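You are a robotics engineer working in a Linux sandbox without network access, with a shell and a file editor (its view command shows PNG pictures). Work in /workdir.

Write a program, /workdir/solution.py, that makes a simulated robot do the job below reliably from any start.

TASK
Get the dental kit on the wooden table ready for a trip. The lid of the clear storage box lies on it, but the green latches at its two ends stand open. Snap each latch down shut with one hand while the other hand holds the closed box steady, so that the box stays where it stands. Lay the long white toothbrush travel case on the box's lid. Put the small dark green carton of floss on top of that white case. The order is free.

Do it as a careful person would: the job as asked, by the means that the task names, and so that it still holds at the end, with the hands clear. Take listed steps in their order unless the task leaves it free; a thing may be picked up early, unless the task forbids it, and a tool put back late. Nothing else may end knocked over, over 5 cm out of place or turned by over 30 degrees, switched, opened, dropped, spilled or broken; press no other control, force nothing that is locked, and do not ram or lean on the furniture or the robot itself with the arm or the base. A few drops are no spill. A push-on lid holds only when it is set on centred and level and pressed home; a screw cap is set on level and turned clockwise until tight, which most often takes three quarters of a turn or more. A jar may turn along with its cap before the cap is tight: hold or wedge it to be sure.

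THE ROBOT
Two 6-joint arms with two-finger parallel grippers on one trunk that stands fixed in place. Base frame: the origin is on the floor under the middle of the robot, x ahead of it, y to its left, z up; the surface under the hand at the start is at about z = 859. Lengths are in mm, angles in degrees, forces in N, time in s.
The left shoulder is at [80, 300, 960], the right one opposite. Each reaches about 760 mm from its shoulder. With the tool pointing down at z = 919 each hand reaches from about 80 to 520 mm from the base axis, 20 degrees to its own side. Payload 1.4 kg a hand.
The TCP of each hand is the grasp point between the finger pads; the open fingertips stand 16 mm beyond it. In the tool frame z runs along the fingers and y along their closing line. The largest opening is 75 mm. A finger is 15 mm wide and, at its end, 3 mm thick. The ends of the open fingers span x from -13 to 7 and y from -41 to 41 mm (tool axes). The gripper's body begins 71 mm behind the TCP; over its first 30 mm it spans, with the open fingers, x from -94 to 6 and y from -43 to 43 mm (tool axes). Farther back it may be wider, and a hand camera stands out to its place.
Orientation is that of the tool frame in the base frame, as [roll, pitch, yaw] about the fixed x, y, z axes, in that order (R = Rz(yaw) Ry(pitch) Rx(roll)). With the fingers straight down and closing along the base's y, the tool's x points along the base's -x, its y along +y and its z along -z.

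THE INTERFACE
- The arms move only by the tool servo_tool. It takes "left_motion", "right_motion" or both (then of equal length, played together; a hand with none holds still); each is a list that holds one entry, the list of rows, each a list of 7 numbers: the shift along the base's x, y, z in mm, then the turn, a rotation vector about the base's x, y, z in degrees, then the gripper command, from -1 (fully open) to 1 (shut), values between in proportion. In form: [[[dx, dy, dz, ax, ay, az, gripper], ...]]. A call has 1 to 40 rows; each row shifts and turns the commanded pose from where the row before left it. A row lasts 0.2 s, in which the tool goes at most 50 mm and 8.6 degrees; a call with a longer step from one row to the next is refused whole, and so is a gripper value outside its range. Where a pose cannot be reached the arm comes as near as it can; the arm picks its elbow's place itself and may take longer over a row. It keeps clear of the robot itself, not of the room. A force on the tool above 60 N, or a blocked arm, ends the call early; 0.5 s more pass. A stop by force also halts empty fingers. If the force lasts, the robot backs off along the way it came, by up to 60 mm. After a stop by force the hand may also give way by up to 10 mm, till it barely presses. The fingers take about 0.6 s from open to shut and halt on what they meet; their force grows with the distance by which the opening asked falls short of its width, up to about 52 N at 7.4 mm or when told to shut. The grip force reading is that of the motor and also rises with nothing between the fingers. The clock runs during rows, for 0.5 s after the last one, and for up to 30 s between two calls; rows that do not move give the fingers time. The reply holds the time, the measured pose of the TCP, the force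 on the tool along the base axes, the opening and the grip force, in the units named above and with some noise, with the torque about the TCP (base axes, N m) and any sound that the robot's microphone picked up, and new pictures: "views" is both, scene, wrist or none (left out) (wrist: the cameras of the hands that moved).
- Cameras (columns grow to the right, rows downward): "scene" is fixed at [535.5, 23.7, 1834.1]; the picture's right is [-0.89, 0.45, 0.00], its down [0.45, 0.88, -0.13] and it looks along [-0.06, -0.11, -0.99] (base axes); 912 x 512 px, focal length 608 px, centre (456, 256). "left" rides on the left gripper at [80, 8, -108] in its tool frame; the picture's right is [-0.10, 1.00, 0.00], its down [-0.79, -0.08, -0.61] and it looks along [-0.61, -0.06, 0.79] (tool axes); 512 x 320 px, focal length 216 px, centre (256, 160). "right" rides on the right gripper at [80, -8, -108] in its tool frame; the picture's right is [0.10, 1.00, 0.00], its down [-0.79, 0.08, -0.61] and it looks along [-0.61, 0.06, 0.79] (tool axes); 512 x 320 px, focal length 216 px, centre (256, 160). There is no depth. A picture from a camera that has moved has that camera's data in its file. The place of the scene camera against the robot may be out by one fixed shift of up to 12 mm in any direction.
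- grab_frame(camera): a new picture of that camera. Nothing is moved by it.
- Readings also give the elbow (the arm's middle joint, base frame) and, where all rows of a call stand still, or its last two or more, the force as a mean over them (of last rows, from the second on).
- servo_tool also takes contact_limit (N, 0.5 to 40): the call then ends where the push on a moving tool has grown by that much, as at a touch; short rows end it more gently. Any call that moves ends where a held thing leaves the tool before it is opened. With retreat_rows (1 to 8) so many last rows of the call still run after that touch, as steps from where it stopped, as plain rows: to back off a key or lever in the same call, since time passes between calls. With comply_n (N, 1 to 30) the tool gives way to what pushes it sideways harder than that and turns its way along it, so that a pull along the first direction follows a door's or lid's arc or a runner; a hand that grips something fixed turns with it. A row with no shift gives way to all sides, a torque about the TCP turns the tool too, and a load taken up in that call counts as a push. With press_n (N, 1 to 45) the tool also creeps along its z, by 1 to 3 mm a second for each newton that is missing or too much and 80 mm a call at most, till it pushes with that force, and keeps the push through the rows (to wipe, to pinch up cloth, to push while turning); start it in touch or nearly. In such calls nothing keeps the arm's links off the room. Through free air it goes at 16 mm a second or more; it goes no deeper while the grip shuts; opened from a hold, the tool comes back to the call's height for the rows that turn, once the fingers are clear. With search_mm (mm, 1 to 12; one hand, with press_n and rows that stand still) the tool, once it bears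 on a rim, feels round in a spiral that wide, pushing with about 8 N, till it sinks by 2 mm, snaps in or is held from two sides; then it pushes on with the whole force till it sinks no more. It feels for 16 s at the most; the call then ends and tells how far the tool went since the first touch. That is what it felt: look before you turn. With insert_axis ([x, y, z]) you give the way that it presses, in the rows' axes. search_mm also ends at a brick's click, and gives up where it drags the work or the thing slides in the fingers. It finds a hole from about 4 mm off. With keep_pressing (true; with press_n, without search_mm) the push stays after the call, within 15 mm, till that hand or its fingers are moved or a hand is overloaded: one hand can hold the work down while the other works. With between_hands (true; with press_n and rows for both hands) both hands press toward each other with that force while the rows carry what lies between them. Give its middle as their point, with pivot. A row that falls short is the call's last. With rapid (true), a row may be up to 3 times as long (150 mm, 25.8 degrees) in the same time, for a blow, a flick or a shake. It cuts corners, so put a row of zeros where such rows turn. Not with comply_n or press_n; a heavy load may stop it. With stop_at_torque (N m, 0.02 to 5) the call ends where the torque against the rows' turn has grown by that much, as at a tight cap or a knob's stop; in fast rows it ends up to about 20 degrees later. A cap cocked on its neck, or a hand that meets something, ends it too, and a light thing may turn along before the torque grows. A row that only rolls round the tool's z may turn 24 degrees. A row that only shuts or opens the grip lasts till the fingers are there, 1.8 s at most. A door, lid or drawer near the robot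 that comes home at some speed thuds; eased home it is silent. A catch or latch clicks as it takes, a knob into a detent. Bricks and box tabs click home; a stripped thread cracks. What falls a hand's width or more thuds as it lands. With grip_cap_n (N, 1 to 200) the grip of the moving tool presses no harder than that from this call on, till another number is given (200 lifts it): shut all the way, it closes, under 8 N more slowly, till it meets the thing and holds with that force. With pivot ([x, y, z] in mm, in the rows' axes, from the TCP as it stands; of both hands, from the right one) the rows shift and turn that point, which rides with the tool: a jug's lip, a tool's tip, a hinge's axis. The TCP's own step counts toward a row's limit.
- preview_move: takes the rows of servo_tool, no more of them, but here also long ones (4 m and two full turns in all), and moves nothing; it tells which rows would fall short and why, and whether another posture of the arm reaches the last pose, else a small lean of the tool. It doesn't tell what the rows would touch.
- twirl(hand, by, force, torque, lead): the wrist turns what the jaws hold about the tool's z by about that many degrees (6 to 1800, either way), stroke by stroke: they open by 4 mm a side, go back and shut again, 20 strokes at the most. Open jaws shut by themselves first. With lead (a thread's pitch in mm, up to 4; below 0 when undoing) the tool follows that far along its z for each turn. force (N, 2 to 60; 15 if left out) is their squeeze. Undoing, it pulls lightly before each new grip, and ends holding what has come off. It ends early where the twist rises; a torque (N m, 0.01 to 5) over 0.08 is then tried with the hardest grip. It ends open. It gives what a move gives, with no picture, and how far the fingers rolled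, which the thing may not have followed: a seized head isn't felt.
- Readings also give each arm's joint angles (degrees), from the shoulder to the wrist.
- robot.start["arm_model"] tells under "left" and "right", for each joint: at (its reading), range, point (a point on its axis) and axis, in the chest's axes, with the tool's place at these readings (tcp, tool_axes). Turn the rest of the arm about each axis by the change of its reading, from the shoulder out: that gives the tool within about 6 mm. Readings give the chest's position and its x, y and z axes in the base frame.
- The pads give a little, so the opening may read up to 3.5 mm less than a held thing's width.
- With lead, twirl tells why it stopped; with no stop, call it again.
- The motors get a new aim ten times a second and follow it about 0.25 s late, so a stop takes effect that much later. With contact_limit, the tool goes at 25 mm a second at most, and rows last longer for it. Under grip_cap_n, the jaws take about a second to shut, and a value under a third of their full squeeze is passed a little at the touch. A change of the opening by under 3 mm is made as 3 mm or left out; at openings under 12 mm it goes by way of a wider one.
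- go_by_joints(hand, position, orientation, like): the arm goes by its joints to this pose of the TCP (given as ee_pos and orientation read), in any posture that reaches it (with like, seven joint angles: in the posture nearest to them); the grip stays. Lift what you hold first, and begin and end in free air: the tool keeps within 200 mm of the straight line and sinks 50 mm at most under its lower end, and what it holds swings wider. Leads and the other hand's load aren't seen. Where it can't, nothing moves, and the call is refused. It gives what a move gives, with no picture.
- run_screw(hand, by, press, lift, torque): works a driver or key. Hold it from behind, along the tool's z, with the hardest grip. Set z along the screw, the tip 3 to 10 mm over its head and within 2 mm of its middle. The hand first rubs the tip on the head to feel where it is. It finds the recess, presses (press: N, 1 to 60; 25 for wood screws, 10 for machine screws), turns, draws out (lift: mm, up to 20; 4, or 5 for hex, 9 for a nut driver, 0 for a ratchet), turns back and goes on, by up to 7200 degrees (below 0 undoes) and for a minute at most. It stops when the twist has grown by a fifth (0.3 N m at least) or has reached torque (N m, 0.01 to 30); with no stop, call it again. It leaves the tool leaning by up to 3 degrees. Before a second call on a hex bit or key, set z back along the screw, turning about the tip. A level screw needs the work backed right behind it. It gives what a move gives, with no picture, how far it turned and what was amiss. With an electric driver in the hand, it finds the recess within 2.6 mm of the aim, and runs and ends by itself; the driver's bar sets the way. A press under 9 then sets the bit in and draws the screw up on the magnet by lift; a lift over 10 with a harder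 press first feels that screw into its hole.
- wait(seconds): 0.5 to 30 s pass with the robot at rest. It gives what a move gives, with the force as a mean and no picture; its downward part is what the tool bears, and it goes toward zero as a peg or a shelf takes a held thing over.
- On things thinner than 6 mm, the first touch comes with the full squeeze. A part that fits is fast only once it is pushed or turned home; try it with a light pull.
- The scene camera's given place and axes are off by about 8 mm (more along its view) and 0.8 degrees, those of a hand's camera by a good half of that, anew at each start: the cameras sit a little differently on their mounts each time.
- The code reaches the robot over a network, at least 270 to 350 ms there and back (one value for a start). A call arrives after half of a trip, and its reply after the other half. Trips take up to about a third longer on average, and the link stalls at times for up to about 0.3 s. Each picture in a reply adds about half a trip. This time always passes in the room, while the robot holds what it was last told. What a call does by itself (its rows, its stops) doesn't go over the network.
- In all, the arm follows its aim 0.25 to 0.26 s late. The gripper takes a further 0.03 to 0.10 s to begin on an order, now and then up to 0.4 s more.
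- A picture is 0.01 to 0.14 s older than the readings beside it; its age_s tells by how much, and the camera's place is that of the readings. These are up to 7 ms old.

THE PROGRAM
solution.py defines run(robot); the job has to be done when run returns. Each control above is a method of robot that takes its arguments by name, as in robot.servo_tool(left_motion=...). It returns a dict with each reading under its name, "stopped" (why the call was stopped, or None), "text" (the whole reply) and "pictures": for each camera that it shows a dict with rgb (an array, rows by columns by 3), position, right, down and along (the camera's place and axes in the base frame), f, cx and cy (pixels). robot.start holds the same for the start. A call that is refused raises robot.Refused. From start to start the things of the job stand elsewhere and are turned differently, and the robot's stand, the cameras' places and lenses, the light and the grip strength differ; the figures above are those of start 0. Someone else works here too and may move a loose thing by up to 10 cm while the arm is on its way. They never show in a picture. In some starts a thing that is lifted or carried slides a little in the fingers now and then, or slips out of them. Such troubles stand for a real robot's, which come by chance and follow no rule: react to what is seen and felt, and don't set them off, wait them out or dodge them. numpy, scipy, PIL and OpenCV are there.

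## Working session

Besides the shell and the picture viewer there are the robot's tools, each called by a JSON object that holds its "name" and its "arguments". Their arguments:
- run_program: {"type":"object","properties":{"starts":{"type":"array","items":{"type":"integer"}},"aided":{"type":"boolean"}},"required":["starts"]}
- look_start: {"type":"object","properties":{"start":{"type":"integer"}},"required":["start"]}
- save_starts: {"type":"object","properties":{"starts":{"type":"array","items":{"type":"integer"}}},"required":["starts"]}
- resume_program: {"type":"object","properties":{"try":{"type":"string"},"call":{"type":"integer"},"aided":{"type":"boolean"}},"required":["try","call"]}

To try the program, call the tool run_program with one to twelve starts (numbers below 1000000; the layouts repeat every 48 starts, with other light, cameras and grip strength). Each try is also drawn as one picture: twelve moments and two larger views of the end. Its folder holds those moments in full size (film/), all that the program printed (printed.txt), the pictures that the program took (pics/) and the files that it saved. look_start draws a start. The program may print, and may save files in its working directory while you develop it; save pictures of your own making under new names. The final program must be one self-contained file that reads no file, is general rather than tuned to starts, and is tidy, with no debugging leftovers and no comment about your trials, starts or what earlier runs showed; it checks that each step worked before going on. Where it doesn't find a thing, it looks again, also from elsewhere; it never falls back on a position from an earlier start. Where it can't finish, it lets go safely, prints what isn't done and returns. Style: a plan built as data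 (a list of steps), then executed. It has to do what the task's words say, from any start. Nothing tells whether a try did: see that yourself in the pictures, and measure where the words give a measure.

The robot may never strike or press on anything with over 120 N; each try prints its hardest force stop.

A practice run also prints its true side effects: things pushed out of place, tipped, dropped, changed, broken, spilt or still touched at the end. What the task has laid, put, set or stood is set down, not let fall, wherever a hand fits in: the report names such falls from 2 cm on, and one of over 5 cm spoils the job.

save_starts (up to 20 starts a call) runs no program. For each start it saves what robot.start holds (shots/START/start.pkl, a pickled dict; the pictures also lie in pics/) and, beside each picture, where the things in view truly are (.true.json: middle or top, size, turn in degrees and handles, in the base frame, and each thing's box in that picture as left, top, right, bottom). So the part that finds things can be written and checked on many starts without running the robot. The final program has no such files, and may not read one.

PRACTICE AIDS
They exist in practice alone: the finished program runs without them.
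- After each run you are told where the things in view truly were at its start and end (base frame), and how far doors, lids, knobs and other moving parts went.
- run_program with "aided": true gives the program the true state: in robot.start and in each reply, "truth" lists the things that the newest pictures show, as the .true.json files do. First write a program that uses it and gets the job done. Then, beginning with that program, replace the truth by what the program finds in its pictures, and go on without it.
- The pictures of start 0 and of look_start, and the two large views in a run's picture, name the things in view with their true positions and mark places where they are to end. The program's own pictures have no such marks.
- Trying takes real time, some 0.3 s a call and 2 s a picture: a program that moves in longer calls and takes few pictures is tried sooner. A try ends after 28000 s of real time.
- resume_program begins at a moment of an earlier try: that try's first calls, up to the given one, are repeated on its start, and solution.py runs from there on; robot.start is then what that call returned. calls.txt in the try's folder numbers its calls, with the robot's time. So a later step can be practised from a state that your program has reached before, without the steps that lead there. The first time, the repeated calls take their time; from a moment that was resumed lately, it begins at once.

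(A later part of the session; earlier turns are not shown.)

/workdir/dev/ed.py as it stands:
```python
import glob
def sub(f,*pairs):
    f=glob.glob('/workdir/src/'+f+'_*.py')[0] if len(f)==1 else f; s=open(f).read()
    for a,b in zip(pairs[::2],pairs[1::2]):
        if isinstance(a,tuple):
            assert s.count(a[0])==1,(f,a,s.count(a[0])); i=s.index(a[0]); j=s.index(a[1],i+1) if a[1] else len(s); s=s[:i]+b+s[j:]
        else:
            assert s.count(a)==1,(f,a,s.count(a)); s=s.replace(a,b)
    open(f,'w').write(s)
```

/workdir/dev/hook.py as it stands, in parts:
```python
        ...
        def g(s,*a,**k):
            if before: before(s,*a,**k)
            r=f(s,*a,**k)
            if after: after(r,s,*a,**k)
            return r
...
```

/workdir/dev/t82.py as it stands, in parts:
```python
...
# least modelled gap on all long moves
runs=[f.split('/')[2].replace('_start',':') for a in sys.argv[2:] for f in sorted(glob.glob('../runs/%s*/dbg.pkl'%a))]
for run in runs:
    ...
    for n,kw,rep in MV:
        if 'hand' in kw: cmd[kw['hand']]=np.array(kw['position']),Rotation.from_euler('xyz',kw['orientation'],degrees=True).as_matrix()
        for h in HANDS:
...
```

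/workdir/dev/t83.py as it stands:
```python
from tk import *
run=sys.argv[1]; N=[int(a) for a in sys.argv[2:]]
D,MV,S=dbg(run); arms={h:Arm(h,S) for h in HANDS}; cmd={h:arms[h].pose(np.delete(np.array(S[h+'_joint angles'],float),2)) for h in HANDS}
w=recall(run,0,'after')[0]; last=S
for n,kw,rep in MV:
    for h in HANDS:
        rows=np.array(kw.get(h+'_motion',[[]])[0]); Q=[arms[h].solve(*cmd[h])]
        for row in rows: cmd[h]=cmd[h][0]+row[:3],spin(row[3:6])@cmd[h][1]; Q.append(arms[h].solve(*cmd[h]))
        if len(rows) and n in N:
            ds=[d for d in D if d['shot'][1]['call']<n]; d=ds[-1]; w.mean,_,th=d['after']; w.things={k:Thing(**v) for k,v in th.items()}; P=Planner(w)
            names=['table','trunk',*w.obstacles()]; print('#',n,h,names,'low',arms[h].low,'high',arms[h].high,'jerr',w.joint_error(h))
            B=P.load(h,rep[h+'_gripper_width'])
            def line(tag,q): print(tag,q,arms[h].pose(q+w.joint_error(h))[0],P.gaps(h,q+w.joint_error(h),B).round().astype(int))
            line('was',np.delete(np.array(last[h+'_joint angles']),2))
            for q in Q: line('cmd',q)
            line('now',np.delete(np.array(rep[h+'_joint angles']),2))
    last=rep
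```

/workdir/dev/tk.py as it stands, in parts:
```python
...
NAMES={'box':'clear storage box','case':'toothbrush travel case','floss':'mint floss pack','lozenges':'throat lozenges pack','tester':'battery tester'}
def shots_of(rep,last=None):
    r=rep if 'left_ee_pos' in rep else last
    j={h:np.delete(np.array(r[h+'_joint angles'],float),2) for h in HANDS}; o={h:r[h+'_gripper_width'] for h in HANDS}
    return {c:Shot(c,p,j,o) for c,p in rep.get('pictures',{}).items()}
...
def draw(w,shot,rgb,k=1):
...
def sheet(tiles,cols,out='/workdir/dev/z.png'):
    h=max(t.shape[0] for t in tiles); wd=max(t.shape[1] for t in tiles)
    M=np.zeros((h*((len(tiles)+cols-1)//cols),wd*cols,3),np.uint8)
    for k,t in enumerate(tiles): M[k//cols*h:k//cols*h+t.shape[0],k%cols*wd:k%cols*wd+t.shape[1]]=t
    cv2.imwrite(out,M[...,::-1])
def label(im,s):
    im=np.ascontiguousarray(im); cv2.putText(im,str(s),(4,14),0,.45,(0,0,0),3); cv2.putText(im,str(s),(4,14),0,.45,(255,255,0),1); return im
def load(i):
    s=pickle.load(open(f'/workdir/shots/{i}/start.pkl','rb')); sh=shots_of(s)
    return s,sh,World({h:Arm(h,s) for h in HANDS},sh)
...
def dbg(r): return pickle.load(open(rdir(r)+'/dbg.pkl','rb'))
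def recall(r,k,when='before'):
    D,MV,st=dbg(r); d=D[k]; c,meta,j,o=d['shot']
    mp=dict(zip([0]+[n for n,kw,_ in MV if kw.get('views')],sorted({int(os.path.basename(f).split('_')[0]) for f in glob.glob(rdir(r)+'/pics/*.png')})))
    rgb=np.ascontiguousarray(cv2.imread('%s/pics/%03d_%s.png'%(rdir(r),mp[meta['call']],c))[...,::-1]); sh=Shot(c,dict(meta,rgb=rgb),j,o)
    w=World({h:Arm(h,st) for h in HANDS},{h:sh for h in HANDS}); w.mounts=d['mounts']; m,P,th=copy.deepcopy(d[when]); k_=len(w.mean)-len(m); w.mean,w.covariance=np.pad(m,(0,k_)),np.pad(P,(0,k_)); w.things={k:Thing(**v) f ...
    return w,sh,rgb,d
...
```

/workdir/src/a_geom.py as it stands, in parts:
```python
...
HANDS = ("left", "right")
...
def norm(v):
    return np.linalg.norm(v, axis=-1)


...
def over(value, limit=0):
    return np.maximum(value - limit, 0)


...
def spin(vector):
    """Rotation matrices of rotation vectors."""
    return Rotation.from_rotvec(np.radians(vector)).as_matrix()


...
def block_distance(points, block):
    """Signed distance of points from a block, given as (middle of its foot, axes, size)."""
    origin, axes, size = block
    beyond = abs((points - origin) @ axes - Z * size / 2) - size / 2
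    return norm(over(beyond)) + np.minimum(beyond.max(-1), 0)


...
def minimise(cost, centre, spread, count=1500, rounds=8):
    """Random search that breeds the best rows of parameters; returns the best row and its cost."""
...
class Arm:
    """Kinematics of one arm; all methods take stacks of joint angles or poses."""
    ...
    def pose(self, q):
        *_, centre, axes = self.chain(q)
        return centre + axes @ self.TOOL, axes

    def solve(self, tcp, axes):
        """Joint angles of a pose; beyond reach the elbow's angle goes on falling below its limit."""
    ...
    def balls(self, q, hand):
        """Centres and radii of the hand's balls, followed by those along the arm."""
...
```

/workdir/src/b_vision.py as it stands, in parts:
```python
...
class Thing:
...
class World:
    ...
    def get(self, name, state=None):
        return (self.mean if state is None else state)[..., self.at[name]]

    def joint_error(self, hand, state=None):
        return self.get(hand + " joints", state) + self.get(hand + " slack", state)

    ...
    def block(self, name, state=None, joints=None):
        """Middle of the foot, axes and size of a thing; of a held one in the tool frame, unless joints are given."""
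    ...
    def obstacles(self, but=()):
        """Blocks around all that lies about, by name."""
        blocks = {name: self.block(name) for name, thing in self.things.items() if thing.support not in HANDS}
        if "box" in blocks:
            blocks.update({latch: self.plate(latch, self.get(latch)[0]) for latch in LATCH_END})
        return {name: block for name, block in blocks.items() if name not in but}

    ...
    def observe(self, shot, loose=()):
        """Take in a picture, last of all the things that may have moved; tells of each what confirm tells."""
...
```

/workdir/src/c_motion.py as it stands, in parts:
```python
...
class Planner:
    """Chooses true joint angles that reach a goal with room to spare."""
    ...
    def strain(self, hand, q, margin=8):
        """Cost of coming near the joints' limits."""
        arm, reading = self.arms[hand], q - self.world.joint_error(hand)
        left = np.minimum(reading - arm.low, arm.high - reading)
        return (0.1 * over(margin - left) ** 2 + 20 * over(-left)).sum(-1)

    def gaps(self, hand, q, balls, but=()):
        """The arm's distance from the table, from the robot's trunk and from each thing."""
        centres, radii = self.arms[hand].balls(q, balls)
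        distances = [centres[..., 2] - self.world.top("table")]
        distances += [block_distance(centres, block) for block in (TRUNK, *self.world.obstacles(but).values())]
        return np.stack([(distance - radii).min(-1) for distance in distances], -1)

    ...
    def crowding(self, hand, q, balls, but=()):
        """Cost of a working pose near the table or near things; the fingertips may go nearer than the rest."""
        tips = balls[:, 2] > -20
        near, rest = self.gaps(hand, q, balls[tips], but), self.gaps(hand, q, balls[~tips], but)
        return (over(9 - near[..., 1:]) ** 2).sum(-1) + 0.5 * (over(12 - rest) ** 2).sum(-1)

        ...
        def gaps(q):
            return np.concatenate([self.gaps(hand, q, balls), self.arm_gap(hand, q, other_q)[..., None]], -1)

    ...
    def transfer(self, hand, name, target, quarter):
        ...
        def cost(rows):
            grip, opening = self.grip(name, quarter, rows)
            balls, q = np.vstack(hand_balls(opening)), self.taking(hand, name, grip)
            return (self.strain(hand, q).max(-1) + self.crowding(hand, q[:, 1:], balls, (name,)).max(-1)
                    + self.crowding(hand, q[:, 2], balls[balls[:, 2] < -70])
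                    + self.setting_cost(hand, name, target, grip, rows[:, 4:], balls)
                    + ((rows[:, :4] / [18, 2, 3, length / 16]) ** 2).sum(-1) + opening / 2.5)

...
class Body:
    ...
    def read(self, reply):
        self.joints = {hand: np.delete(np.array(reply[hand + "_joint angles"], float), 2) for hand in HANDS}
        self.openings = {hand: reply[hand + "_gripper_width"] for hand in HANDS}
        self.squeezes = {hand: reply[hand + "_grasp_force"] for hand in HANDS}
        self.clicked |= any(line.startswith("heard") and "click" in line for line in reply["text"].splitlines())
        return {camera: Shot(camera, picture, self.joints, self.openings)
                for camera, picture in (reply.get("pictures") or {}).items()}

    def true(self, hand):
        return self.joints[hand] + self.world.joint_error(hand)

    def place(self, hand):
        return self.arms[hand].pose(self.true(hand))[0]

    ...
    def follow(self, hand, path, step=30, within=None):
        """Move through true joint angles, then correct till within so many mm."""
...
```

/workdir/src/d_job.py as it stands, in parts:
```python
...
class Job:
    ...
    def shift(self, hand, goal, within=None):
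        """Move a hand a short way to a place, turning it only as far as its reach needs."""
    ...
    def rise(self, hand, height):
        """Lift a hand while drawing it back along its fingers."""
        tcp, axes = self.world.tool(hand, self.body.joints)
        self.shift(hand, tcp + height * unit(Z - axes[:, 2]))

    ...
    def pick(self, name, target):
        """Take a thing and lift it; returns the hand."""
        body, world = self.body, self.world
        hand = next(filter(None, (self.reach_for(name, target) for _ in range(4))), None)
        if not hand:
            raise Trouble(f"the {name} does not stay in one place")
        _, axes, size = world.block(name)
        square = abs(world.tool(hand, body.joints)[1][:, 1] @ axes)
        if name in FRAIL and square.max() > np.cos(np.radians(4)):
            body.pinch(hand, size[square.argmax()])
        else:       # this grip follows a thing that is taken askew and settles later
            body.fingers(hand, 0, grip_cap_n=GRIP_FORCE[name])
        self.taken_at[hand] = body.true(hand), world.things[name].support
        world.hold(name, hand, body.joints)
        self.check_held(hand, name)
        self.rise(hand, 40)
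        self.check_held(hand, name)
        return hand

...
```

```bash
cd /workdir/dev; python3 - <<'EOF'
import re
s=open('t83.py').read()
s=s.replace("def line(tag,q): print(tag,q,arms[h].pose(q+w.joint_error(h))[0],P.gaps(h,q+w.joint_error(h),B).round().astype(int))",
"""def line(tag,q):
                c,r=arms[h].balls(q+w.joint_error(h),B); g=block_distance(c,w.block('box'))-r; k=g.argmin(); o,A,_=w.block('box')
                print(tag,arms[h].pose(q+w.joint_error(h))[0],P.gaps(h,q+w.joint_error(h),B).round().astype(int),k,len(B),B[k] if k<len(B) else r[k],(c[k]-o)@A)""")
open('t83.py','w').write(s)
EOF
python3 t83.py 058:126 73 76 78; python3 - <<'EOF'
from tk import *
T=[]
for k in (23,24,25,26):
    w,sh,rgb,d=recall('058:126',k,'after'); im=draw(w,sh,rgb)
    if sh.camera=='scene': im=im[150:470,200:712]
    T.append(label(im,k))
sheet(T,2)
EOF
```

```text
# 73 right ['table', 'trunk', 'box', 'lozenges', 'case', 'floss', 'tester', 'latch A', 'latch B'] low [-148.   -88.    21.8  -88.     2.  -118. ] high [173. 118. 175.  88. 178. 118.] jerr [-0.5  0.   0.2 -0.9 -0.   0.5]
was [ 609.2 -131.1  906.8] [ 28  83  12 318  10 279 133 185  13] 38 49 [ -8.   49.5 -76.   20. ] [ -52.8 -151.6  104.3]
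cmd [ 611.2 -131.9  903.3] [ 24  83  11 318  10 279 130 187  11] 38 49 [ -8.   49.5 -76.   20. ] [ -52.1 -153.8  100.9]
cmd [ 610.  -133.5  912. ] [ 33  85  12 321  12 280 132 187  18] 48 49 [  88.    0. -119.   29.] [-121.   -67.4   69.3]
cmd [ 613.5 -137.4  907.9] [ 29  83  11 322  10 282 126 191  18] 48 49 [  88.    0. -119.   29.] [-120.4  -72.2   64.7]
cmd [ 618.7 -139.3  900.8] [ 22  81  10 321  11 282 120 196  17] 48 49 [  88.    0. -119.   29.] [-118.9  -77.6   58. ]
cmd [ 623.8 -141.3  893.6] [ 14  80   9 321  11 283 115 200  18] 48 49 [  88.    0. -119.   29.] [-117.6  -82.9   51.2]
cmd [ 628.6 -143.4  886.3] [  7  78   7 321  11 284 110 205  21] 48 49 [  88.    0. -119.   29.] [-116.5  -88.1   44.3]
cmd [ 633.4 -145.6  878.9] [  0  76   7 321  11 286 105 210  25] 48 49 [  88.    0. -119.   29.] [-115.5  -93.3   37.3]
cmd [ 633.4 -145.6  878.9] [  0  76   7 321  11 286 105 210  25] 48 49 [  88.    0. -119.   29.] [-115.5  -93.3   37.3]
now [ 630.3 -144.5  883.4] [  4  77   7 321  11 285 108 206  22] 48 49 [  88.    0. -119.   29.] [-116.1  -89.9   40.4]
# 76 right ['table', 'trunk', 'box', 'lozenges', 'case', 'floss', 'tester', 'latch A', 'latch B'] low [-148.   -88.    21.8  -88.     2.  -118. ] high [173. 118. 175.  88. 178. 118.] jerr [-0.7  0.2  0.2 -0.9  0.1  0.6]
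was [ 633.4 -145.7  882. ] [  3  76   6 333  -1 285 108 209  31] 48 49 [  88.    0. -119.   29.] [-114.9  -93.1   39.2]
cmd [ 633.6 -147.4  877.9] [ -1  76   7 334  -2 287 107 211  33] 48 49 [  88.    0. -119.   29.] [-116.1  -94.5   36.3]
cmd [ 629.4 -142.3  888. ] [  9  75   3 330  -1 280 112 203  27] 48 49 [  88.    0. -119.   29.] [-111.9  -87.5   47. ]
cmd [ 624.5 -139.7  901.2] [ 22  75   1 330  -1 278 117 197  27] 48 49 [  88.    0. -119.   29.] [-110.2  -81.8   61.7]
cmd [ 619.  -137.6  914.2] [ 35  75   0 332   2 276 124 191  31] 48 49 [  88.    0. -119.   29.] [-109.3  -76.    76.1]
cmd [ 619.  -137.6  914.2] [ 35  75   0 332   2 276 124 191  31] 48 49 [  88.    0. -119.   29.] [-109.3  -76.    76.1]
now [ 617.3 -140.5  906.2] [ 28  75   5 333  -3 279 125 193  29] 48 49 [  88.    0. -119.   29.] [-113.6  -77.1   70.2]
# 78 right ['table', 'trunk', 'box', 'lozenges', 'floss', 'tester', 'latch A', 'latch B'] low [-148.   -88.    21.8  -88.     2.  -118. ] high [173. 118. 175.  88. 178. 118.] jerr [-0.6  0.1  0.3 -0.9  0.1  0.5]
was [ 617.2 -140.3  906.5] [ 20  75  -2 333 279  41 195  30] 79 81 [ 77.6  28.2 -52.5   0. ] [ -77.7 -127.7   28.8]
cmd [ 618.9 -137.4  914.6] [ 30  75  -3 332 276  41 193  32] 79 81 [ 77.6  28.2 -52.5   0. ] [ -73.2 -127.5   35.9]
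cmd [ 610.2 -135.9  933. ] [ 49  78   2 334 283  56 189  38] 80 81 [ 53.9  28.8 -75.7   0. ] [ -80.7 -119.5   83. ]
cmd [ 601.5 -131.1  952. ] [ 64  80   6 335 287  76 184  45] 71 81 [ 60.3  27.5 -34.8   0. ] [ -84.  -135.1   65.6]
cmd [ 592.8 -124.1  970.3] [ 80  82   7 336 292  96 179  46] 71 81 [ 60.3  27.5 -34.8   0. ] [ -87.4 -124.2   81.8]
cmd [ 584.1 -113.1  986.4] [ 95  83  18 336 295 115 174  45] 71 81 [ 60.3  27.5 -34.8   0. ] [ -87.7 -110.4   97.3]
cmd [575.8 -97.9 999.3] [110  85  31 336 296 132 167  46] 71 81 [ 60.3  27.5 -34.8   0. ] [-84.2 -93.8 111.2]
cmd [ 568.6  -79.7 1008.1] [121  86  41 332 285 148 158  48] 79 81 [ 77.6  28.2 -52.5   0. ] [-85.2 -52.7 121.3]
cmd [ 562.2  -60.3 1009.6] [126  85  45 321 272 158 147  48] 79 81 [ 77.6  28.2 -52.5   0. ] [-77.2 -35.  126.1]
cmd [ 556.8  -42.  1001.1] [117  83  38 301 257 157 133  40] 53 81 [-1.9 25.1 28.8  0. ] [ -22.4 -122.5  118.8]
cmd [ 549.1  -21.8 1001.7] [115  82  38 282 244 169 120  39] 61 81 [-22.7  24.2  50.    0. ] [   2.  -128.8  118.9]
cmd [ 540.4   -2.1 1001.1] [113  81  35 262 230 183 107  36] 57 81 [-22.3 -27.3  48.3   0. ] [ -33.  -131.5  115.7]
cmd [530.4  17.  999.6] [110  79  32 243 215 200  94  32] 65 81 [-43.  -28.1  69.5   0. ] [  -9.1 -137.4  112. ]
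cmd [518.8  35.1 997.5] [110  77  30 228 200 218  80  30] 73 81 [-60.3 -28.8  87.2   0. ] [  10.9 -138.4  109.8]
cmd [505.6  52.1 995. ] [109  75  29 215 186 237  65  33] 73 81 [-60.3 -28.8  87.2   0. ] [  17.2 -117.5  109.6]
cmd [490.8  67.8 993. ] [111  72  30 206 174 258  46  48] 79 81 [ 77.6  28.2 -52.5   0. ] [-38.   99.2 110.9]
cmd [490.8  67.8 993. ] [111  72  30 206 174 258  46  48] 79 81 [ 77.6  28.2 -52.5   0. ] [-38.   99.2 110.9]
now [487.6  66.9 994.3] [112  76  31 208 175 260  46  50] 73 81 [-60.3 -28.8  87.2   0. ] [ 19.1 -94.2 112.2]
```

View /workdir/dev/z.png

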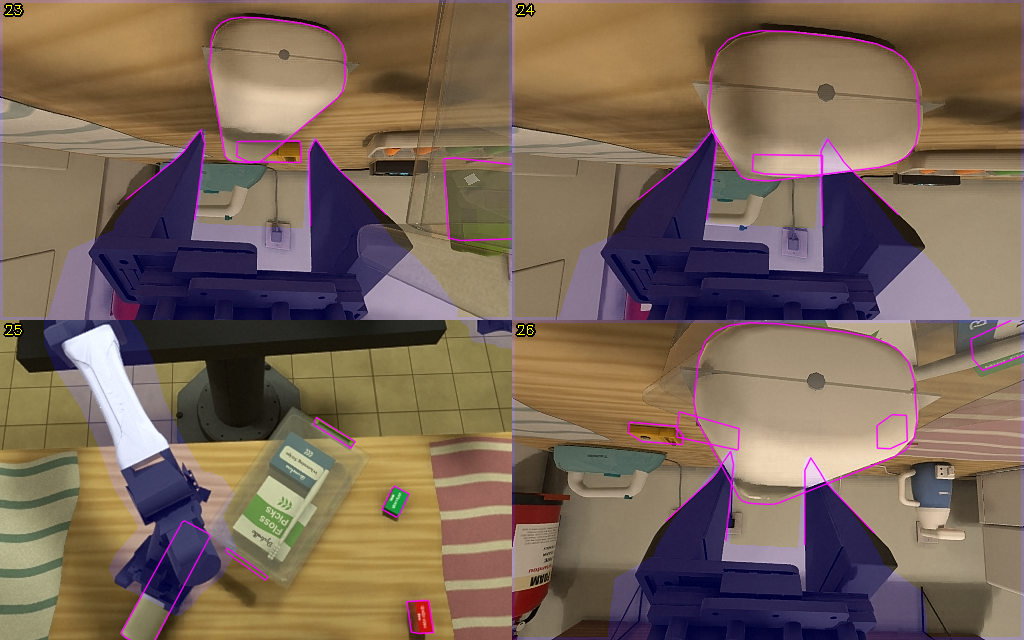

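```bash
cd /workdir/dev; cat > t84.py <<'EOF'
from tk import *
# jumps of the box, and of the case once it is on the box
for f in sorted(glob.glob('../runs/*/dbg.pkl')):
    try: D=pickle.load(open(f,'rb'))[0]
    except Exception: continue
    last={}; o=[]
    for d in D:
        if not isinstance(d,dict) or 'truth' not in d: break
        for n in('box','case','lozenges'):
            t=d['truth'].get(NAMES[n])
            if not t: continue
            v=np.array(t['centre'])
            if n in last and norm(v-last[n])>12 and (n!='case' or (last[n][2]>935 and abs(v[2]-last[n][2])<3)): o.append('%s#%d %.0f'%(n,d['shot'][1]['call'],norm(v-last[n])))
            last[n]=v
    if o: print(f.split('/')[2],*o[:4])
print(len(glob.glob('../runs/*/dbg.pkl')))
EOF
python3 t84.py
```

```text
009_start26 box#97 49
009_start9 box#101 64
014_start26 box#39 19 box#59 168 box#63 297 box#65 147
017_start15 box#204 17 case#204 17
021_start58 case#76 16
022_start57 box#40 34 box#64 21 box#88 42 box#110 37
022_start75 box#40 98 box#224 15 case#224 37 box#251 26
022_start76 box#43 42
034_start99 box#63 13
055_start102 box#65 64
056_start153 box#60 13
058_start126 box#79 67
125
```

```bash
cd /workdir/dev; cat > t85.py <<'EOF'
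from tk import *
from multiprocessing import Pool
runs=[f.split('/')[2].replace('_start',':') for a in sys.argv[1:] for f in sorted(glob.glob('../runs/%s*/dbg.pkl'%a))]
def one(run):
    D,MV,S=dbg(run); o=[]
    for k,d in enumerate(D):
        if d['kind']=='observe' and d['shot'][0] in HANDS:
            held=[n for n,t in d['before'][2].items() if t['support'] in HANDS]
            if held:
                w,sh,rgb,_=recall(run,k); r=w.observe(sh,held); t={'case':'box','floss':'case'}[held[0]]
                o.append(t[0]+{True:'+',False:'X',None:'?'}[r[t]])
    return run+' '+''.join(o)
with Pool(4) as p: print(*p.map(one,runs),sep=' | ')
EOF
nproc; time python3 t85.py 039 040 055 056 058
```

```text
2
039:102 b?b?c+c? | 039:105 b?b?c+c+ | 039:108 b?b?c+c+ | 039:109 b?b?c?c? | 039:110 b?b?c+c+ | 039:111 b?b?c+c+ | 039:112 b?b?c+c? | 039:113 b?b?c+c+ | 039:114 b?b?c?c? | 039:116 b?b?c+c? | 039:57 b?b?c+c+ | 039:99 b?b?c?c+ | 040:115 b?b? | 040:117 b?b?c+c+ | 040:118 b?b?c+c+ | 040:119 b?b?c+c+ | 040:120 b?b?c+c+ | 040:121 b?b?c+c+ | 040:122 b?b?c?c? | 040:123 b?b?c+c+ | 040:80 b?b?c+c+ | 040:81 b?b?c+c+ | 040:82 b?b?c+c+ | 040:83 b?b?c+c+ | 055:102  | 055:105 b?b? | 055:115 b?b?c?cX | 055:120 b?b?c+c? | 055:57 b?b?c+c+ | 055:80 b?b?c+c? | 056:102 b?b?c+c? | 056:105 b?b?c+c+ | 056:124 b?b?c+c? | 056:125 b?b?c+c+ | 056:126 b?b?c+c+ | 056:127 b?b?c+c? | 056:150 b?b?c+c? | 056:153 b?b?c+c+ | 058:105 b?b?c+c+ | 058:120 b?b?c+c+ | 058:126 b?bXc+c+ | 058:128 b?b?c+cX | 058:129 b?b?c+c+ | 058:130 b?b?c+c+ | 058:153 b?b?c+c+ | 058:80 b?b?c+c+
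real	1m19.118s
user	2m36.610s
sys	0m0.461s
```

```bash
cd /workdir/dev; cat > e7.py <<'EOF'
from ed import sub
sub('c','''    def view(self, hand, points, other_q, distance, seen_from=()):''','''    def getting_clear(self, hand, start, opening, room):
        """A short path that takes a hand, and what it holds, so far from the table and from all things."""
        arm, balls, way = self.arms[hand], self.load(hand, opening), np.linspace(0.25, 1, 4)[:, None]
        tcp, axes = arm.pose(start)
        wanted = np.minimum(self.gaps(hand, start, balls) + room * way, room)

        def cost(ends):
            there, turned = arm.pose(ends)
            gaps = self.gaps(hand, start + (ends - start)[:, None] * way, balls)
            return ((over(wanted - gaps) ** 2).sum((1, 2)) + (norm((there - tcp) * [2, 2, 1]) / 6) ** 2
                    + 3000 * ((turned - axes) ** 2).sum((1, 2)) + 10 * self.strain(hand, ends))

        return start + (minimise(cost, start, np.full(6, 18), 800, 12)[0] - start) * way

    def view(self, hand, points, other_q, distance, seen_from=()):''')
EOF
python3 e7.py; cat > t86.py <<'EOF'
from tk import *
from multiprocessing import Pool
runs=[f.split('/')[2].replace('_start',':') for a in sys.argv[1:] for f in sorted(glob.glob('../runs/%s*/dbg.pkl'%a))]
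def one(run):
    D,MV,S=dbg(run); o=[]; w=recall(run,0,'after')[0]; P=Planner(w)
    for k,d in enumerate(D):
        held=[(n,t['support']) for n,t in d['before'][2].items() if t['support'] in HANDS]
        if d['kind']=='observe' and d['shot'][0]=='scene' and held:
            (n,h),=held; rep=[r for m,kw,r in MV if m==d['shot'][1]['call']-2][0]
            w.mean,_,th=d['before']; w.things={k:Thing(**v) for k,v in th.items()}
            q=np.delete(np.array(rep[h+'_joint angles']),2)+w.joint_error(h); op=rep[h+'_gripper_width']; B=P.load(h,op); arm=w.arms[h]
            t=time.time(); p=P.getting_clear(h,q,op,40); t=time.time()-t; old=d['shot'][2][h]+w.joint_error(h)
            g=lambda q:'%d/%d'%(P.gaps(h,q,B)[0],P.gaps(h,q,B)[1:].min())
            a,A=arm.pose(q); b,Bx=arm.pose(p)
            o.append('%s %s start %s old %s new %s first %s end %s turn %.0f %.1fs'%(run,n[:2],g(q),g(old),' '.join(g(x) for x in p),(b[0]-a).round().astype(int),(b[-1]-a).round().astype(int),np.degrees(Rotation.from_matrix(Bx[-1]@A.T).magnitude()),t))
    return o
with Pool(2) as p: print(*sum(p.map(one,runs),[]),sep='\n')
EOF
python3 t86.py 056 058
```

```text
056:102 ca start 0/17 old 30/20 new 10/24 19/32 29/40 39/48 first [ 2 -7 10] end [  3 -27  41] turn 3 0.6s
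056:102 fl start 0/104 old 35/118 new 9/105 19/105 29/106 39/108 first [ 0  0 10] end [-3  2 39] turn 1 0.6s
056:105 ca start 0/79 old 25/82 new 9/80 19/83 29/85 39/85 first [ 0  0 10] end [-2  0 39] turn 0 0.6s
056:105 fl start 0/20 old 38/24 new 9/27 19/34 29/41 39/48 first [ 1  7 10] end [-1 29 39] turn 0 0.6s
056:105 fl start 114/0 old 150/36 new 124/10 134/20 143/29 152/39 first [ 0  0 10] end [-2  1 39] turn 1 0.6s
056:124 ca start 0/68 old 32/86 new 9/70 19/73 29/77 39/81 first [ 0  0 10] end [-2  0 39] turn 0 0.6s
056:124 fl start 0/28 old 35/33 new 10/34 19/38 29/44 39/49 first [-3  0 10] end [-16  -1  39] turn 0 0.6s
056:125 ca start 0/45 old 26/52 new 9/50 19/54 29/54 39/54 first [ 1  0 10] end [ 2  0 40] turn 0 0.6s
056:125 fl start 0/73 old 38/79 new 9/72 19/72 29/72 39/73 first [ 1  0 10] end [ 0  0 40] turn 0 0.6s
056:126 ca start 0/39 old 23/39 new 10/39 19/39 29/40 39/43 first [ 1  1 10] end [ 0  2 40] turn 1 0.6s
056:126 fl start 0/25 old 35/45 new 9/31 19/39 29/47 39/55 first [ 3  2 10] end [ 7  7 40] turn 1 0.6s
056:127 ca start 0/61 old 30/73 new 9/64 19/68 29/69 39/71 first [ 1  0 10] end [ 0 -1 39] turn 0 0.6s
056:127 fl start 0/16 old 38/27 new 10/23 20/31 29/39 38/47 first [-7  0 10] end [-31   2  39] turn 0 0.6s
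056:150 ca start 0/15 old 31/18 new 9/23 19/31 29/39 39/47 first [ 0 -7 10] end [ -4 -28  39] turn 2 0.6s
056:150 fl start 0/103 old 36/119 new 9/103 19/103 29/103 39/103 first [ 0  0 10] end [ 0  0 39] turn 0 0.6s
056:153 ca start 0/79 old 32/84 new 9/80 19/83 29/86 39/86 first [ 0  0 10] end [-2  0 39] turn 0 0.6s
056:153 fl start 0/20 old 36/27 new 10/27 19/34 29/41 39/48 first [ 1  7 10] end [-1 29 39] turn 0 0.6s
058:105 ca start 0/80 old 29/88 new 9/81 19/84 29/86 39/87 first [ 0  0 10] end [-2 -1 39] turn 0 0.6s
058:105 fl start 0/19 old 35/26 new 10/26 19/34 29/41 39/48 first [ 1  7 10] end [ 0 29 39] turn 0 0.6s
058:120 ca start 0/79 old 29/91 new 9/81 19/84 29/88 39/91 first [ 2  0 10] end [ 4 -2 40] turn 1 0.6s
058:120 fl start 0/13 old 35/20 new 10/21 19/29 29/38 38/47 first [-8 -1 10] end [-32  -2  39] turn 3 0.6s
058:126 ca start 0/5 old 19/-2 new 10/12 20/21 30/33 39/45 first [-7 -8 12] end [-33 -33  45] turn 4 0.6s
058:126 fl start 0/14 old 35/16 new 9/23 18/30 28/37 38/43 first [ 7  5 10] end [20 21 40] turn 2 0.6s
058:128 ca start 0/47 old 31/45 new 9/46 19/47 29/47 39/48 first [ 0  0 10] end [-1 -1 39] turn 0 0.6s
058:128 fl start 0/57 old 36/71 new 9/58 19/61 29/65 39/68 first [ 0  0 10] end [-2 -1 39] turn 1 0.6s
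058:129 ca start 0/32 old 25/17 new 10/36 20/39 29/41 39/45 first [ 2 -2 10] end [ 6 -9 39] turn 0 0.6s
058:129 fl start 0/14 old 35/17 new 10/25 20/33 29/38 39/43 first [-2  3 10] end [-9 13 39] turn 1 0.6s
058:130 ca start 0/29 old 26/40 new 9/35 19/40 29/44 39/46 first [ 1 -3 10] end [  3 -12  40] turn 1 0.6s
058:130 fl start 0/31 old 34/35 new 10/34 19/38 29/40 39/42 first [-1  2 10] end [-8  9 40] turn 1 0.6s
058:153 ca start 0/85 old 30/92 new 9/85 19/87 29/89 39/91 first [ 1  1 10] end [ 1  1 40] turn 0 0.6s
058:153 fl start 0/19 old 37/28 new 9/26 19/34 29/41 39/48 first [ 1  7 10] end [ 0 29 39] turn 0 0.6s
058:80 ca start 0/49 old 26/40 new 9/48 19/48 29/48 39/48 first [ 0  0 10] end [ 0  0 39] turn 0 0.6s
058:80 fl start 0/52 old 38/66 new 9/53 19/57 29/61 39/63 first [ 0  0 10] end [-2 -1 39] turn 1 0.6s
```

```bash
cd /workdir/dev; python3 t83.py 056:105 55 59 | cut -c1-150; grep -n -B14 -A6 "^put ('case'" ../runs/058_start153/log.txt | cut -c1-150
```

```text
# 55 right ['table', 'trunk', 'box', 'lozenges', 'case', 'floss', 'tester', 'latch A', 'latch B'] low [-148.   -88.    21.8  -88.     2.  -118. ] high
was [634.8 -59.8 924.1] [ 41  69  15 286  44 331  33 212  -1] 27 49 [ 4.9 -1.  15.   1. ] [  -8.8 -147.1   58.3]
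cmd [637.3 -63.5 915.8] [ 34  67  20 290  39 334  27 212   5] 27 49 [ 4.9 -1.  15.   1. ] [ -10.6 -151.3   49.8]
cmd [634.8 -58.4 929.2] [ 46  69  15 286  48 330  37 211  -3] 27 49 [ 4.9 -1.  15.   1. ] [  -7.6 -146.4   63.4]
cmd [635.7 -58.5 943.5] [ 61  73  16 288  57 333  50 213  -4] 27 49 [ 4.9 -1.  15.   1. ] [  -7.  -147.6   77.8]
cmd [636.  -58.8 958. ] [ 75  76  20 290  66 336  63 215   5] 27 49 [ 4.9 -1.  15.   1. ] [  -6.8 -148.4   92.3]
cmd [635.9 -59.3 972.4] [ 89  80  31 294  77 340  77 218  19] 27 49 [ 4.9 -1.  15.   1. ] [  -7.  -148.9  106.8]
cmd [635.2 -59.8 986.7] [103  83  44 298  87 345  91 221  34] 27 49 [ 4.9 -1.  15.   1. ] [  -7.6 -149.   121.3]
cmd [635.2 -59.8 986.7] [103  83  44 298  87 345  91 221  34] 27 49 [ 4.9 -1.  15.   1. ] [  -7.6 -149.   121.3]
now [635.  -61.6 976.5] [ 92  82  35 297  78 344  81 219  24] 27 49 [ 4.9 -1.  15.   1. ] [  -9.3 -149.6  111.1]
# 59 right ['table', 'trunk', 'box', 'lozenges', 'case', 'floss', 'tester', 'latch A', 'latch B'] low [-148.   -88.    21.8  -88.     2.  -118. ] high
was [634.7 -61.2 977.1] [ 77  82   8 298  59 345  71 219  -4] 27 49 [  4.9 -38.5  15.    1. ] [ -27.4 -140.    80.2]
cmd [635.2 -59.8 986.7] [ 86  83  12 298  68 345  79 221   2] 27 49 [  4.9 -38.5  15.    1. ] [ -25.4 -140.2   89.5]
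cmd [618.9 -74.9 988.2] [ 85  88  11 311  57 358  93 233  11] 27 49 [  4.9 -38.5  15.    1. ] [ -48.  -130.4   92.9]
cmd [597.1 -89.7 993.4] [ 95  96  15 326  62 372 125 238  38] 18 49 [ -3.8 -38.5  15.    1. ] [ -75.9 -125.4   96.9]
cmd [574.2 -96.  992.1] [ 94 104  21 329  73 378 153 221  59] 27 49 [  4.9 -38.5  15.    1. ] [ -94.1 -104.1   97.9]
cmd [564.5 -99.3 989.8] [ 92 109  27 329  77 377 158 205  65] 27 49 [  4.9 -38.5  15.    1. ] [-104.2 -101.8   94.4]
cmd [ 556.2 -102.1  986.2] [ 89 112  34 328  75 376 162 189  63] 27 49 [  4.9 -38.5  15.    1. ] [-113.7 -100.6   90.3]
cmd [ 548.8 -105.2  983.1] [ 86 115  42 328  71 375 165 174  62] 27 49 [  4.9 -38.5  15.    1. ] [-122.8 -100.4   87.3]
cmd [ 541.5 -108.8  980.5] [ 84 117  52 328  65 375 169 163  62] 27 49 [  4.9 -38.5  15.    1. ] [-132.4 -100.6   85.6]
cmd [ 533.6 -113.1  978.6] [ 84 119  48 329  60 376 173 154  65] 9 49 [ 4.9 38.5 15.   1. ] [-80.3 -99.6 130.1]
cmd [ 524.4 -118.2  977. ] [ 85 121  45 332  56 378 178 149  71] 9 49 [ 4.9 38.5 15.   1. ] [-88.9 -93.1 125.5]
cmd [ 513.2 -124.3  975.3] [ 86 123  43 336  54 382 185 148  80] 9 49 [ 4.9 38.5 15.   1. ] [-99.7 -85.7 120.3]
cmd [ 498.1 -131.7  972.5] [ 87 124  46 341  54 388 195 152  92] 9 49 [ 4.9 38.5 15.   1. ] [-114.   -76.   113.5]
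cmd [ 477.8 -141.   967.4] [ 86 125  57 348  53 397 209 162 111] 9 49 [ 4.9 38.5 15.   1. ] [-133.2  -63.2  103.9]
cmd [ 449.  -153.6  956.6] [ 80 126  80 357  46 407 231 178 141] 0 49 [-3.8 38.5 15.   1. ] [-159.4  -51.1   94.4]
cmd [ 419.6 -165.7  943.4] [ 70 117 104 369  38 419 255 177 173] 2 49 [-13.5  40.3  -1.    2.8] [-185.6  -27.3   95.6]
cmd [ 419.6 -165.7  943.4] [ 70 117 104 369  38 419 255 177 173] 2 49 [-13.5  40.3  -1.    2.8] [-185.6  -27.3   95.6]
now [ 419.4 -164.4  942.4] [ 68 117 103 368  37 418 255 176 173] 2 49 [-13.5  40.3  -1.    2.8] [-184.7  -26.4   94.8]
36-   15 observe #39 right [['box']] [-1.   2.   1.2] bo 88/93/1 bo 88/94/0 te 100/89/0 
37-   16 observe #42 left [] [ 0.9 -0.6 -2.8] bo 94/78/2 
38-   go right #43 err [-0.5 -1.2 -2.5] F [-5.2 -1.1  0.8]
39-   17 observe #44 right [] [ 1.6 -3.6  0.2] bo 88/95/1 
40-   go left #45 err [ 1.2 -0.2 -1.2] F [ 2.9 -1.1  3.2]
41-   go right #48 err [ 0.8  0.5 -2.8] F [-6.2 -1.6 -0.7]
42-   go right #49 err [ 2.7 -2.2  8. ] F [0.2 0.  0. ]
43-   go right #50 err [ 3.9 -3.7 -3.7] F [10.  -0.2 -1.1]
44-   push #51 [  8.3   2.6 -26.6] [1 5 1] [   8.1 -182.7   -8.8] [ 0  0 30]
45-   #52 None ['heard: click']
46-   push #52 [  9.5  -2.4 -30.3] [ 7 -2  0] [   8.9 -184.3   -8.1] [ 0  2 30]
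47-   go right #54 err [0.4 0.9 2.8] F [-15.5  -0.7  -0.2]
48-   go right #55 err [-0.3 -0.7 -5.9] F [ 5.   1.2 -1.2]
49-   go left #56 err [-0.2 -0.7 -0.1] F [-6.4  2.8 -1.5]
50:put ('case', 'box') #56 cpu 20
51-   plan ('right', 'case', 'box', 1) 70 [ 34.1   0.1 -12.1  37.    3.3   6.9  24.3]
52-   plan ('right', 'case', 'box', 3) 40 [-45.2   0.5   1.3  -5.1  -4.9  -5.6  19.7]
53-   fingers 75 74.4 0.1
54-   18 observe #61 right [['case']] [-1.9  0.5 -2.4] fi 94/91/0 te 63/62/0 te 63/62/0 te 61/62/0 te 63/62/0 te 63/62/0 ca 95/88/1 ca 100/88/0 ca!36/
55-   go right #62 err [-0.  -0.  -0.7] F [-3.5 -1.3  0.9]
56-   19 observe #63 right [['case']] [-0.4 -2.5 -0.6] fi 96/91/0 bo 75/31/2 te!39/62/0 te!39/62/0 te!39/62/0 te!39/62/0 te!39/62/0 ca 86/83/3 ca 95/8
```

```bash
cd /workdir/dev; cat > t87.py <<'EOF'
from tk import *
# modelled gap at the start of, and least on, all long moves
runs=[f.split('/')[2].replace('_start',':') for a in sys.argv[2:] for f in sorted(glob.glob('../runs/%s*/dbg.pkl'%a))]
for run in runs:
    D,MV,S=dbg(run); arms={h:Arm(h,S) for h in HANDS}; cmd={h:arms[h].pose(np.delete(np.array(S[h+'_joint angles'],float),2)) for h in HANDS}; out=[]
    w=recall(run,0,'after')[0]; last=S
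    for n,kw,rep in MV:
        if 'hand' in kw: cmd[kw['hand']]=np.array(kw['position']),Rotation.from_euler('xyz',kw['orientation'],degrees=True).as_matrix()
        for h in HANDS:
            rows=np.array(kw.get(h+'_motion',[[]])[0]); Q=[np.delete(np.array(last[h+'_joint angles']),2)]
            for row in rows: cmd[h]=cmd[h][0]+row[:3],spin(row[3:6])@cmd[h][1]; Q.append(arms[h].solve(*cmd[h]))
            if len(rows) and len([k for k in kw if 'motion' in k])==1 and norm(rows[:,:3]).max()>19:
                d=[d for d in D if d['shot'][1]['call']>n][0]; w.mean,_,th=d['before']; w.things={k:Thing(**v) for k,v in th.items()}; P=Planner(w)
                G=P.gaps(h,np.array(Q)+w.joint_error(h),P.load(h,rep[h+'_gripper_width'])); g=G.min(0); names=['table','trunk',*w.obstacles()]
                if g.min()<float(sys.argv[1]): out.append('#%d%s %s %.0f/%.0f/%.0f'%(n,h[0],names[g.argmin()][:2],G[0,g.argmin()],g.min(),G[-1,g.argmin()]))
        last=rep
    if out: print(run,*out,sep='|')
EOF
python3 t87.py 18 056 058
```

```text
056:105|#59r la 3/3/177
056:126|#62r la 5/5/78
056:153|#59r la 3/3/176|#88l lo 28/18/172
058:126|#69r bo 41/16/16|#78r bo -2/-2/30|#102l bo 14/14/64
058:129|#57r bo 38/12/12|#96l bo 18/18/63
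```

```bash
cd /workdir/dev; cat t76.py; python3 t76.py > /tmp/t76_before.txt; cat > e8.py <<'EOF'
from ed import sub
sub('d','''        self.rise(hand, 40)
''','''        self.shift(hand, body.place(hand) + 12 * Z)
        body.follow(hand, self.planner.getting_clear(hand, body.true(hand), body.openings[hand], 40), 14)
''')
sub('c','self.crowding(hand, q[:, 1:], balls, (name,)).max(-1)','self.crowding(hand, q, balls, (name,)).max(-1)',
'''        wanted = np.minimum(self.gaps(hand, start, balls) + room * way, room)
''','''        wanted = room - over(room - self.gaps(hand, start, balls)) * (1 - way)
''')
EOF
python3 e8.py; python3 t76.py > /tmp/t76_after.txt; diff /tmp/t76_before.txt /tmp/t76_after.txt | cut -c1-1500
```

```text
import os; os.environ['OMP_NUM_THREADS']=os.environ['OPENBLAS_NUM_THREADS']='1'
from t4 import *
from multiprocessing import Pool
def one(i):
    w=true_world(i); P=Planner(w); o=[]
    for n,tg,h in(('case','box','right'),('floss','case','left')):
        (c,r),q=min(((P.transfer(h,n,tg,q),q) for q in((1,3) if n=='case' else range(4))),key=lambda x:x[0][0])
        g,op=P.grip(n,q,r); Q=P.taking(h,n,g); gap=P.gaps(h,Q[1:],np.vstack(hand_balls(op)),(n,))[:,1:].min()
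        if n=='floss': o.append('%s c%.0f %s gap%.0f'%('LN'[q%2],c,r[:4].round().astype(int),gap))
        b=w.block(tg); w.lay(n,tg,b[0]+b[1][:,:2]@r[4:6],heading(b[1][:,0])+r[6],1)
    return '%d %s'%(i,' '.join(o[0].split()))
print(*Pool(2).map(one,range(36)),sep=' | ')
1c1
< 0 N c27 [-44 0 0 0] gap31 | 1 N c27 [-43 0 0 0] gap56 | 2 N c26 [-40 0 0 0] gap43 | 3 N c27 [-41 0 0 0] gap75 | 4 N c28 [-43 0 0 0] gap71 | 5 N c25 [-40 0 0 0] gap25 | 6 N c36 [-45 0 0 -2] gap122 | 7 N c26 [-41 0 0 0] gap12 | 8 N c24 [-38 0 0 0] gap21 | 9 L c71 [22 -7 8 0] gap21 | 10 N c22 [23 0 0 0] gap57 | 11 L c32 [-41 0 0 0] gap51 | 12 N c21 [19 0 0 0] gap41 | 13 L c31 [-39 0 0 0] gap10 | 14 N c29 [-45 0 0 0] gap60 | 15 N c23 [-31 0 0 0] gap10 | 16 L c30 [-38 0 0 0] gap43 | 17 N c24 [-32 0 0 0] gap59 | 18 N c24 [-33 0 0 0] gap42 | 19 N c29 [-45 0 0 0] gap58 | 20 L c30 [-35 0 0 0] gap25 | 21 N c23 [-32 0 0 0] gap22 | 22 L c27 [-24 0 0 0] gap25 | 23 N c25 [-34 0 0 0] gap29 | 24 L c34 [-45 0 0 -2] gap8 | 25 L c34 [-45 0 0 -1] gap40 | 26 L c31 [-38 0 0 0] gap30 | 27 N c27 [-41 0 0 0] gap68 | 28 N c29 [-44 0 0 0] gap18 | 29 N c26 [-35 0 0 0] gap58 | 30 N c21 [-24 0 0 0] gap23 | 31 L c28 [-27 0 0 0] gap22 | 32 N c27 [-41 0 0 0] gap40 | 33 N c24 [-33 0 0 0] gap13 | 34 N c27 [-43 0 0 0] gap17 | 35 N c21 [-23 0 0 0] gap12
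---
> 0 N c27 [-44 0 0 0] gap31 | 1 N c27 [-43 0 0 0] gap56 | 2 N c26 [-40 0 0 0] gap43 | 3 N c27 [-41 0 0 0] gap75 | 4 N c28 [-43 0 0 0] gap71 | 5 N c25 [-40 0 0 0] gap25 | 6 N c36 [-45 0 0 -2] gap122 | 7 N c26 [-41 0 0 0] gap12 | 8 N c24 [-38 0 0 0] gap21 | 9 L c71 [22 -7 8 0] gap21 | 10 N c22 [23 0 0 0] gap57 | 11 L c32 [-41 0 0 0] gap51 | 12 N c21 [19 0 0 0] gap41 | 13 L c31 [-39 0 0 0] gap10 | 14 N c29 [-45 0 0 0] gap60 | 15 N c23 [-31 0 0 0] gap10 | 16 L c30 [-38 0 0 0] gap43 | 17 N c24 [-32 0 0 0] gap59 | 18 N c24 [-33 0 0 0] gap42 | 19 N c29 [-45 0 0 0] gap58 | 20 L c30 [-35 0 0 0] gap25 | 21 N c23 [-32 0 0 0] gap22 | 22 L c27 [-24 0 0 0] gap25 | 23 N c25 [-34 0 0 0] gap29 | 24 L c34 [-45 0 0 -2] gap8 | 25 L c34 [-45 0 0 -1] gap40 | 26 L c31 [-38 0 0 0] gap30 | 27 N c27 [-41 0 0 0] gap68 | 28 N c29 [-44 0 0 0] gap18 | 29 N c26 [-35 0 0 0] gap58 | 30 N c21 [-24 0 0 0] gap23 | 31 L c28 [-27 0 0 0] gap22 | 32 N c28 [-41 0 0 0] gap39 | 33 N c24 [-33 0 0 0] gap13 | 34 N c27 [-43 0 0 0] gap17 | 35 N c21 [-23 0 0 0] gap12
```

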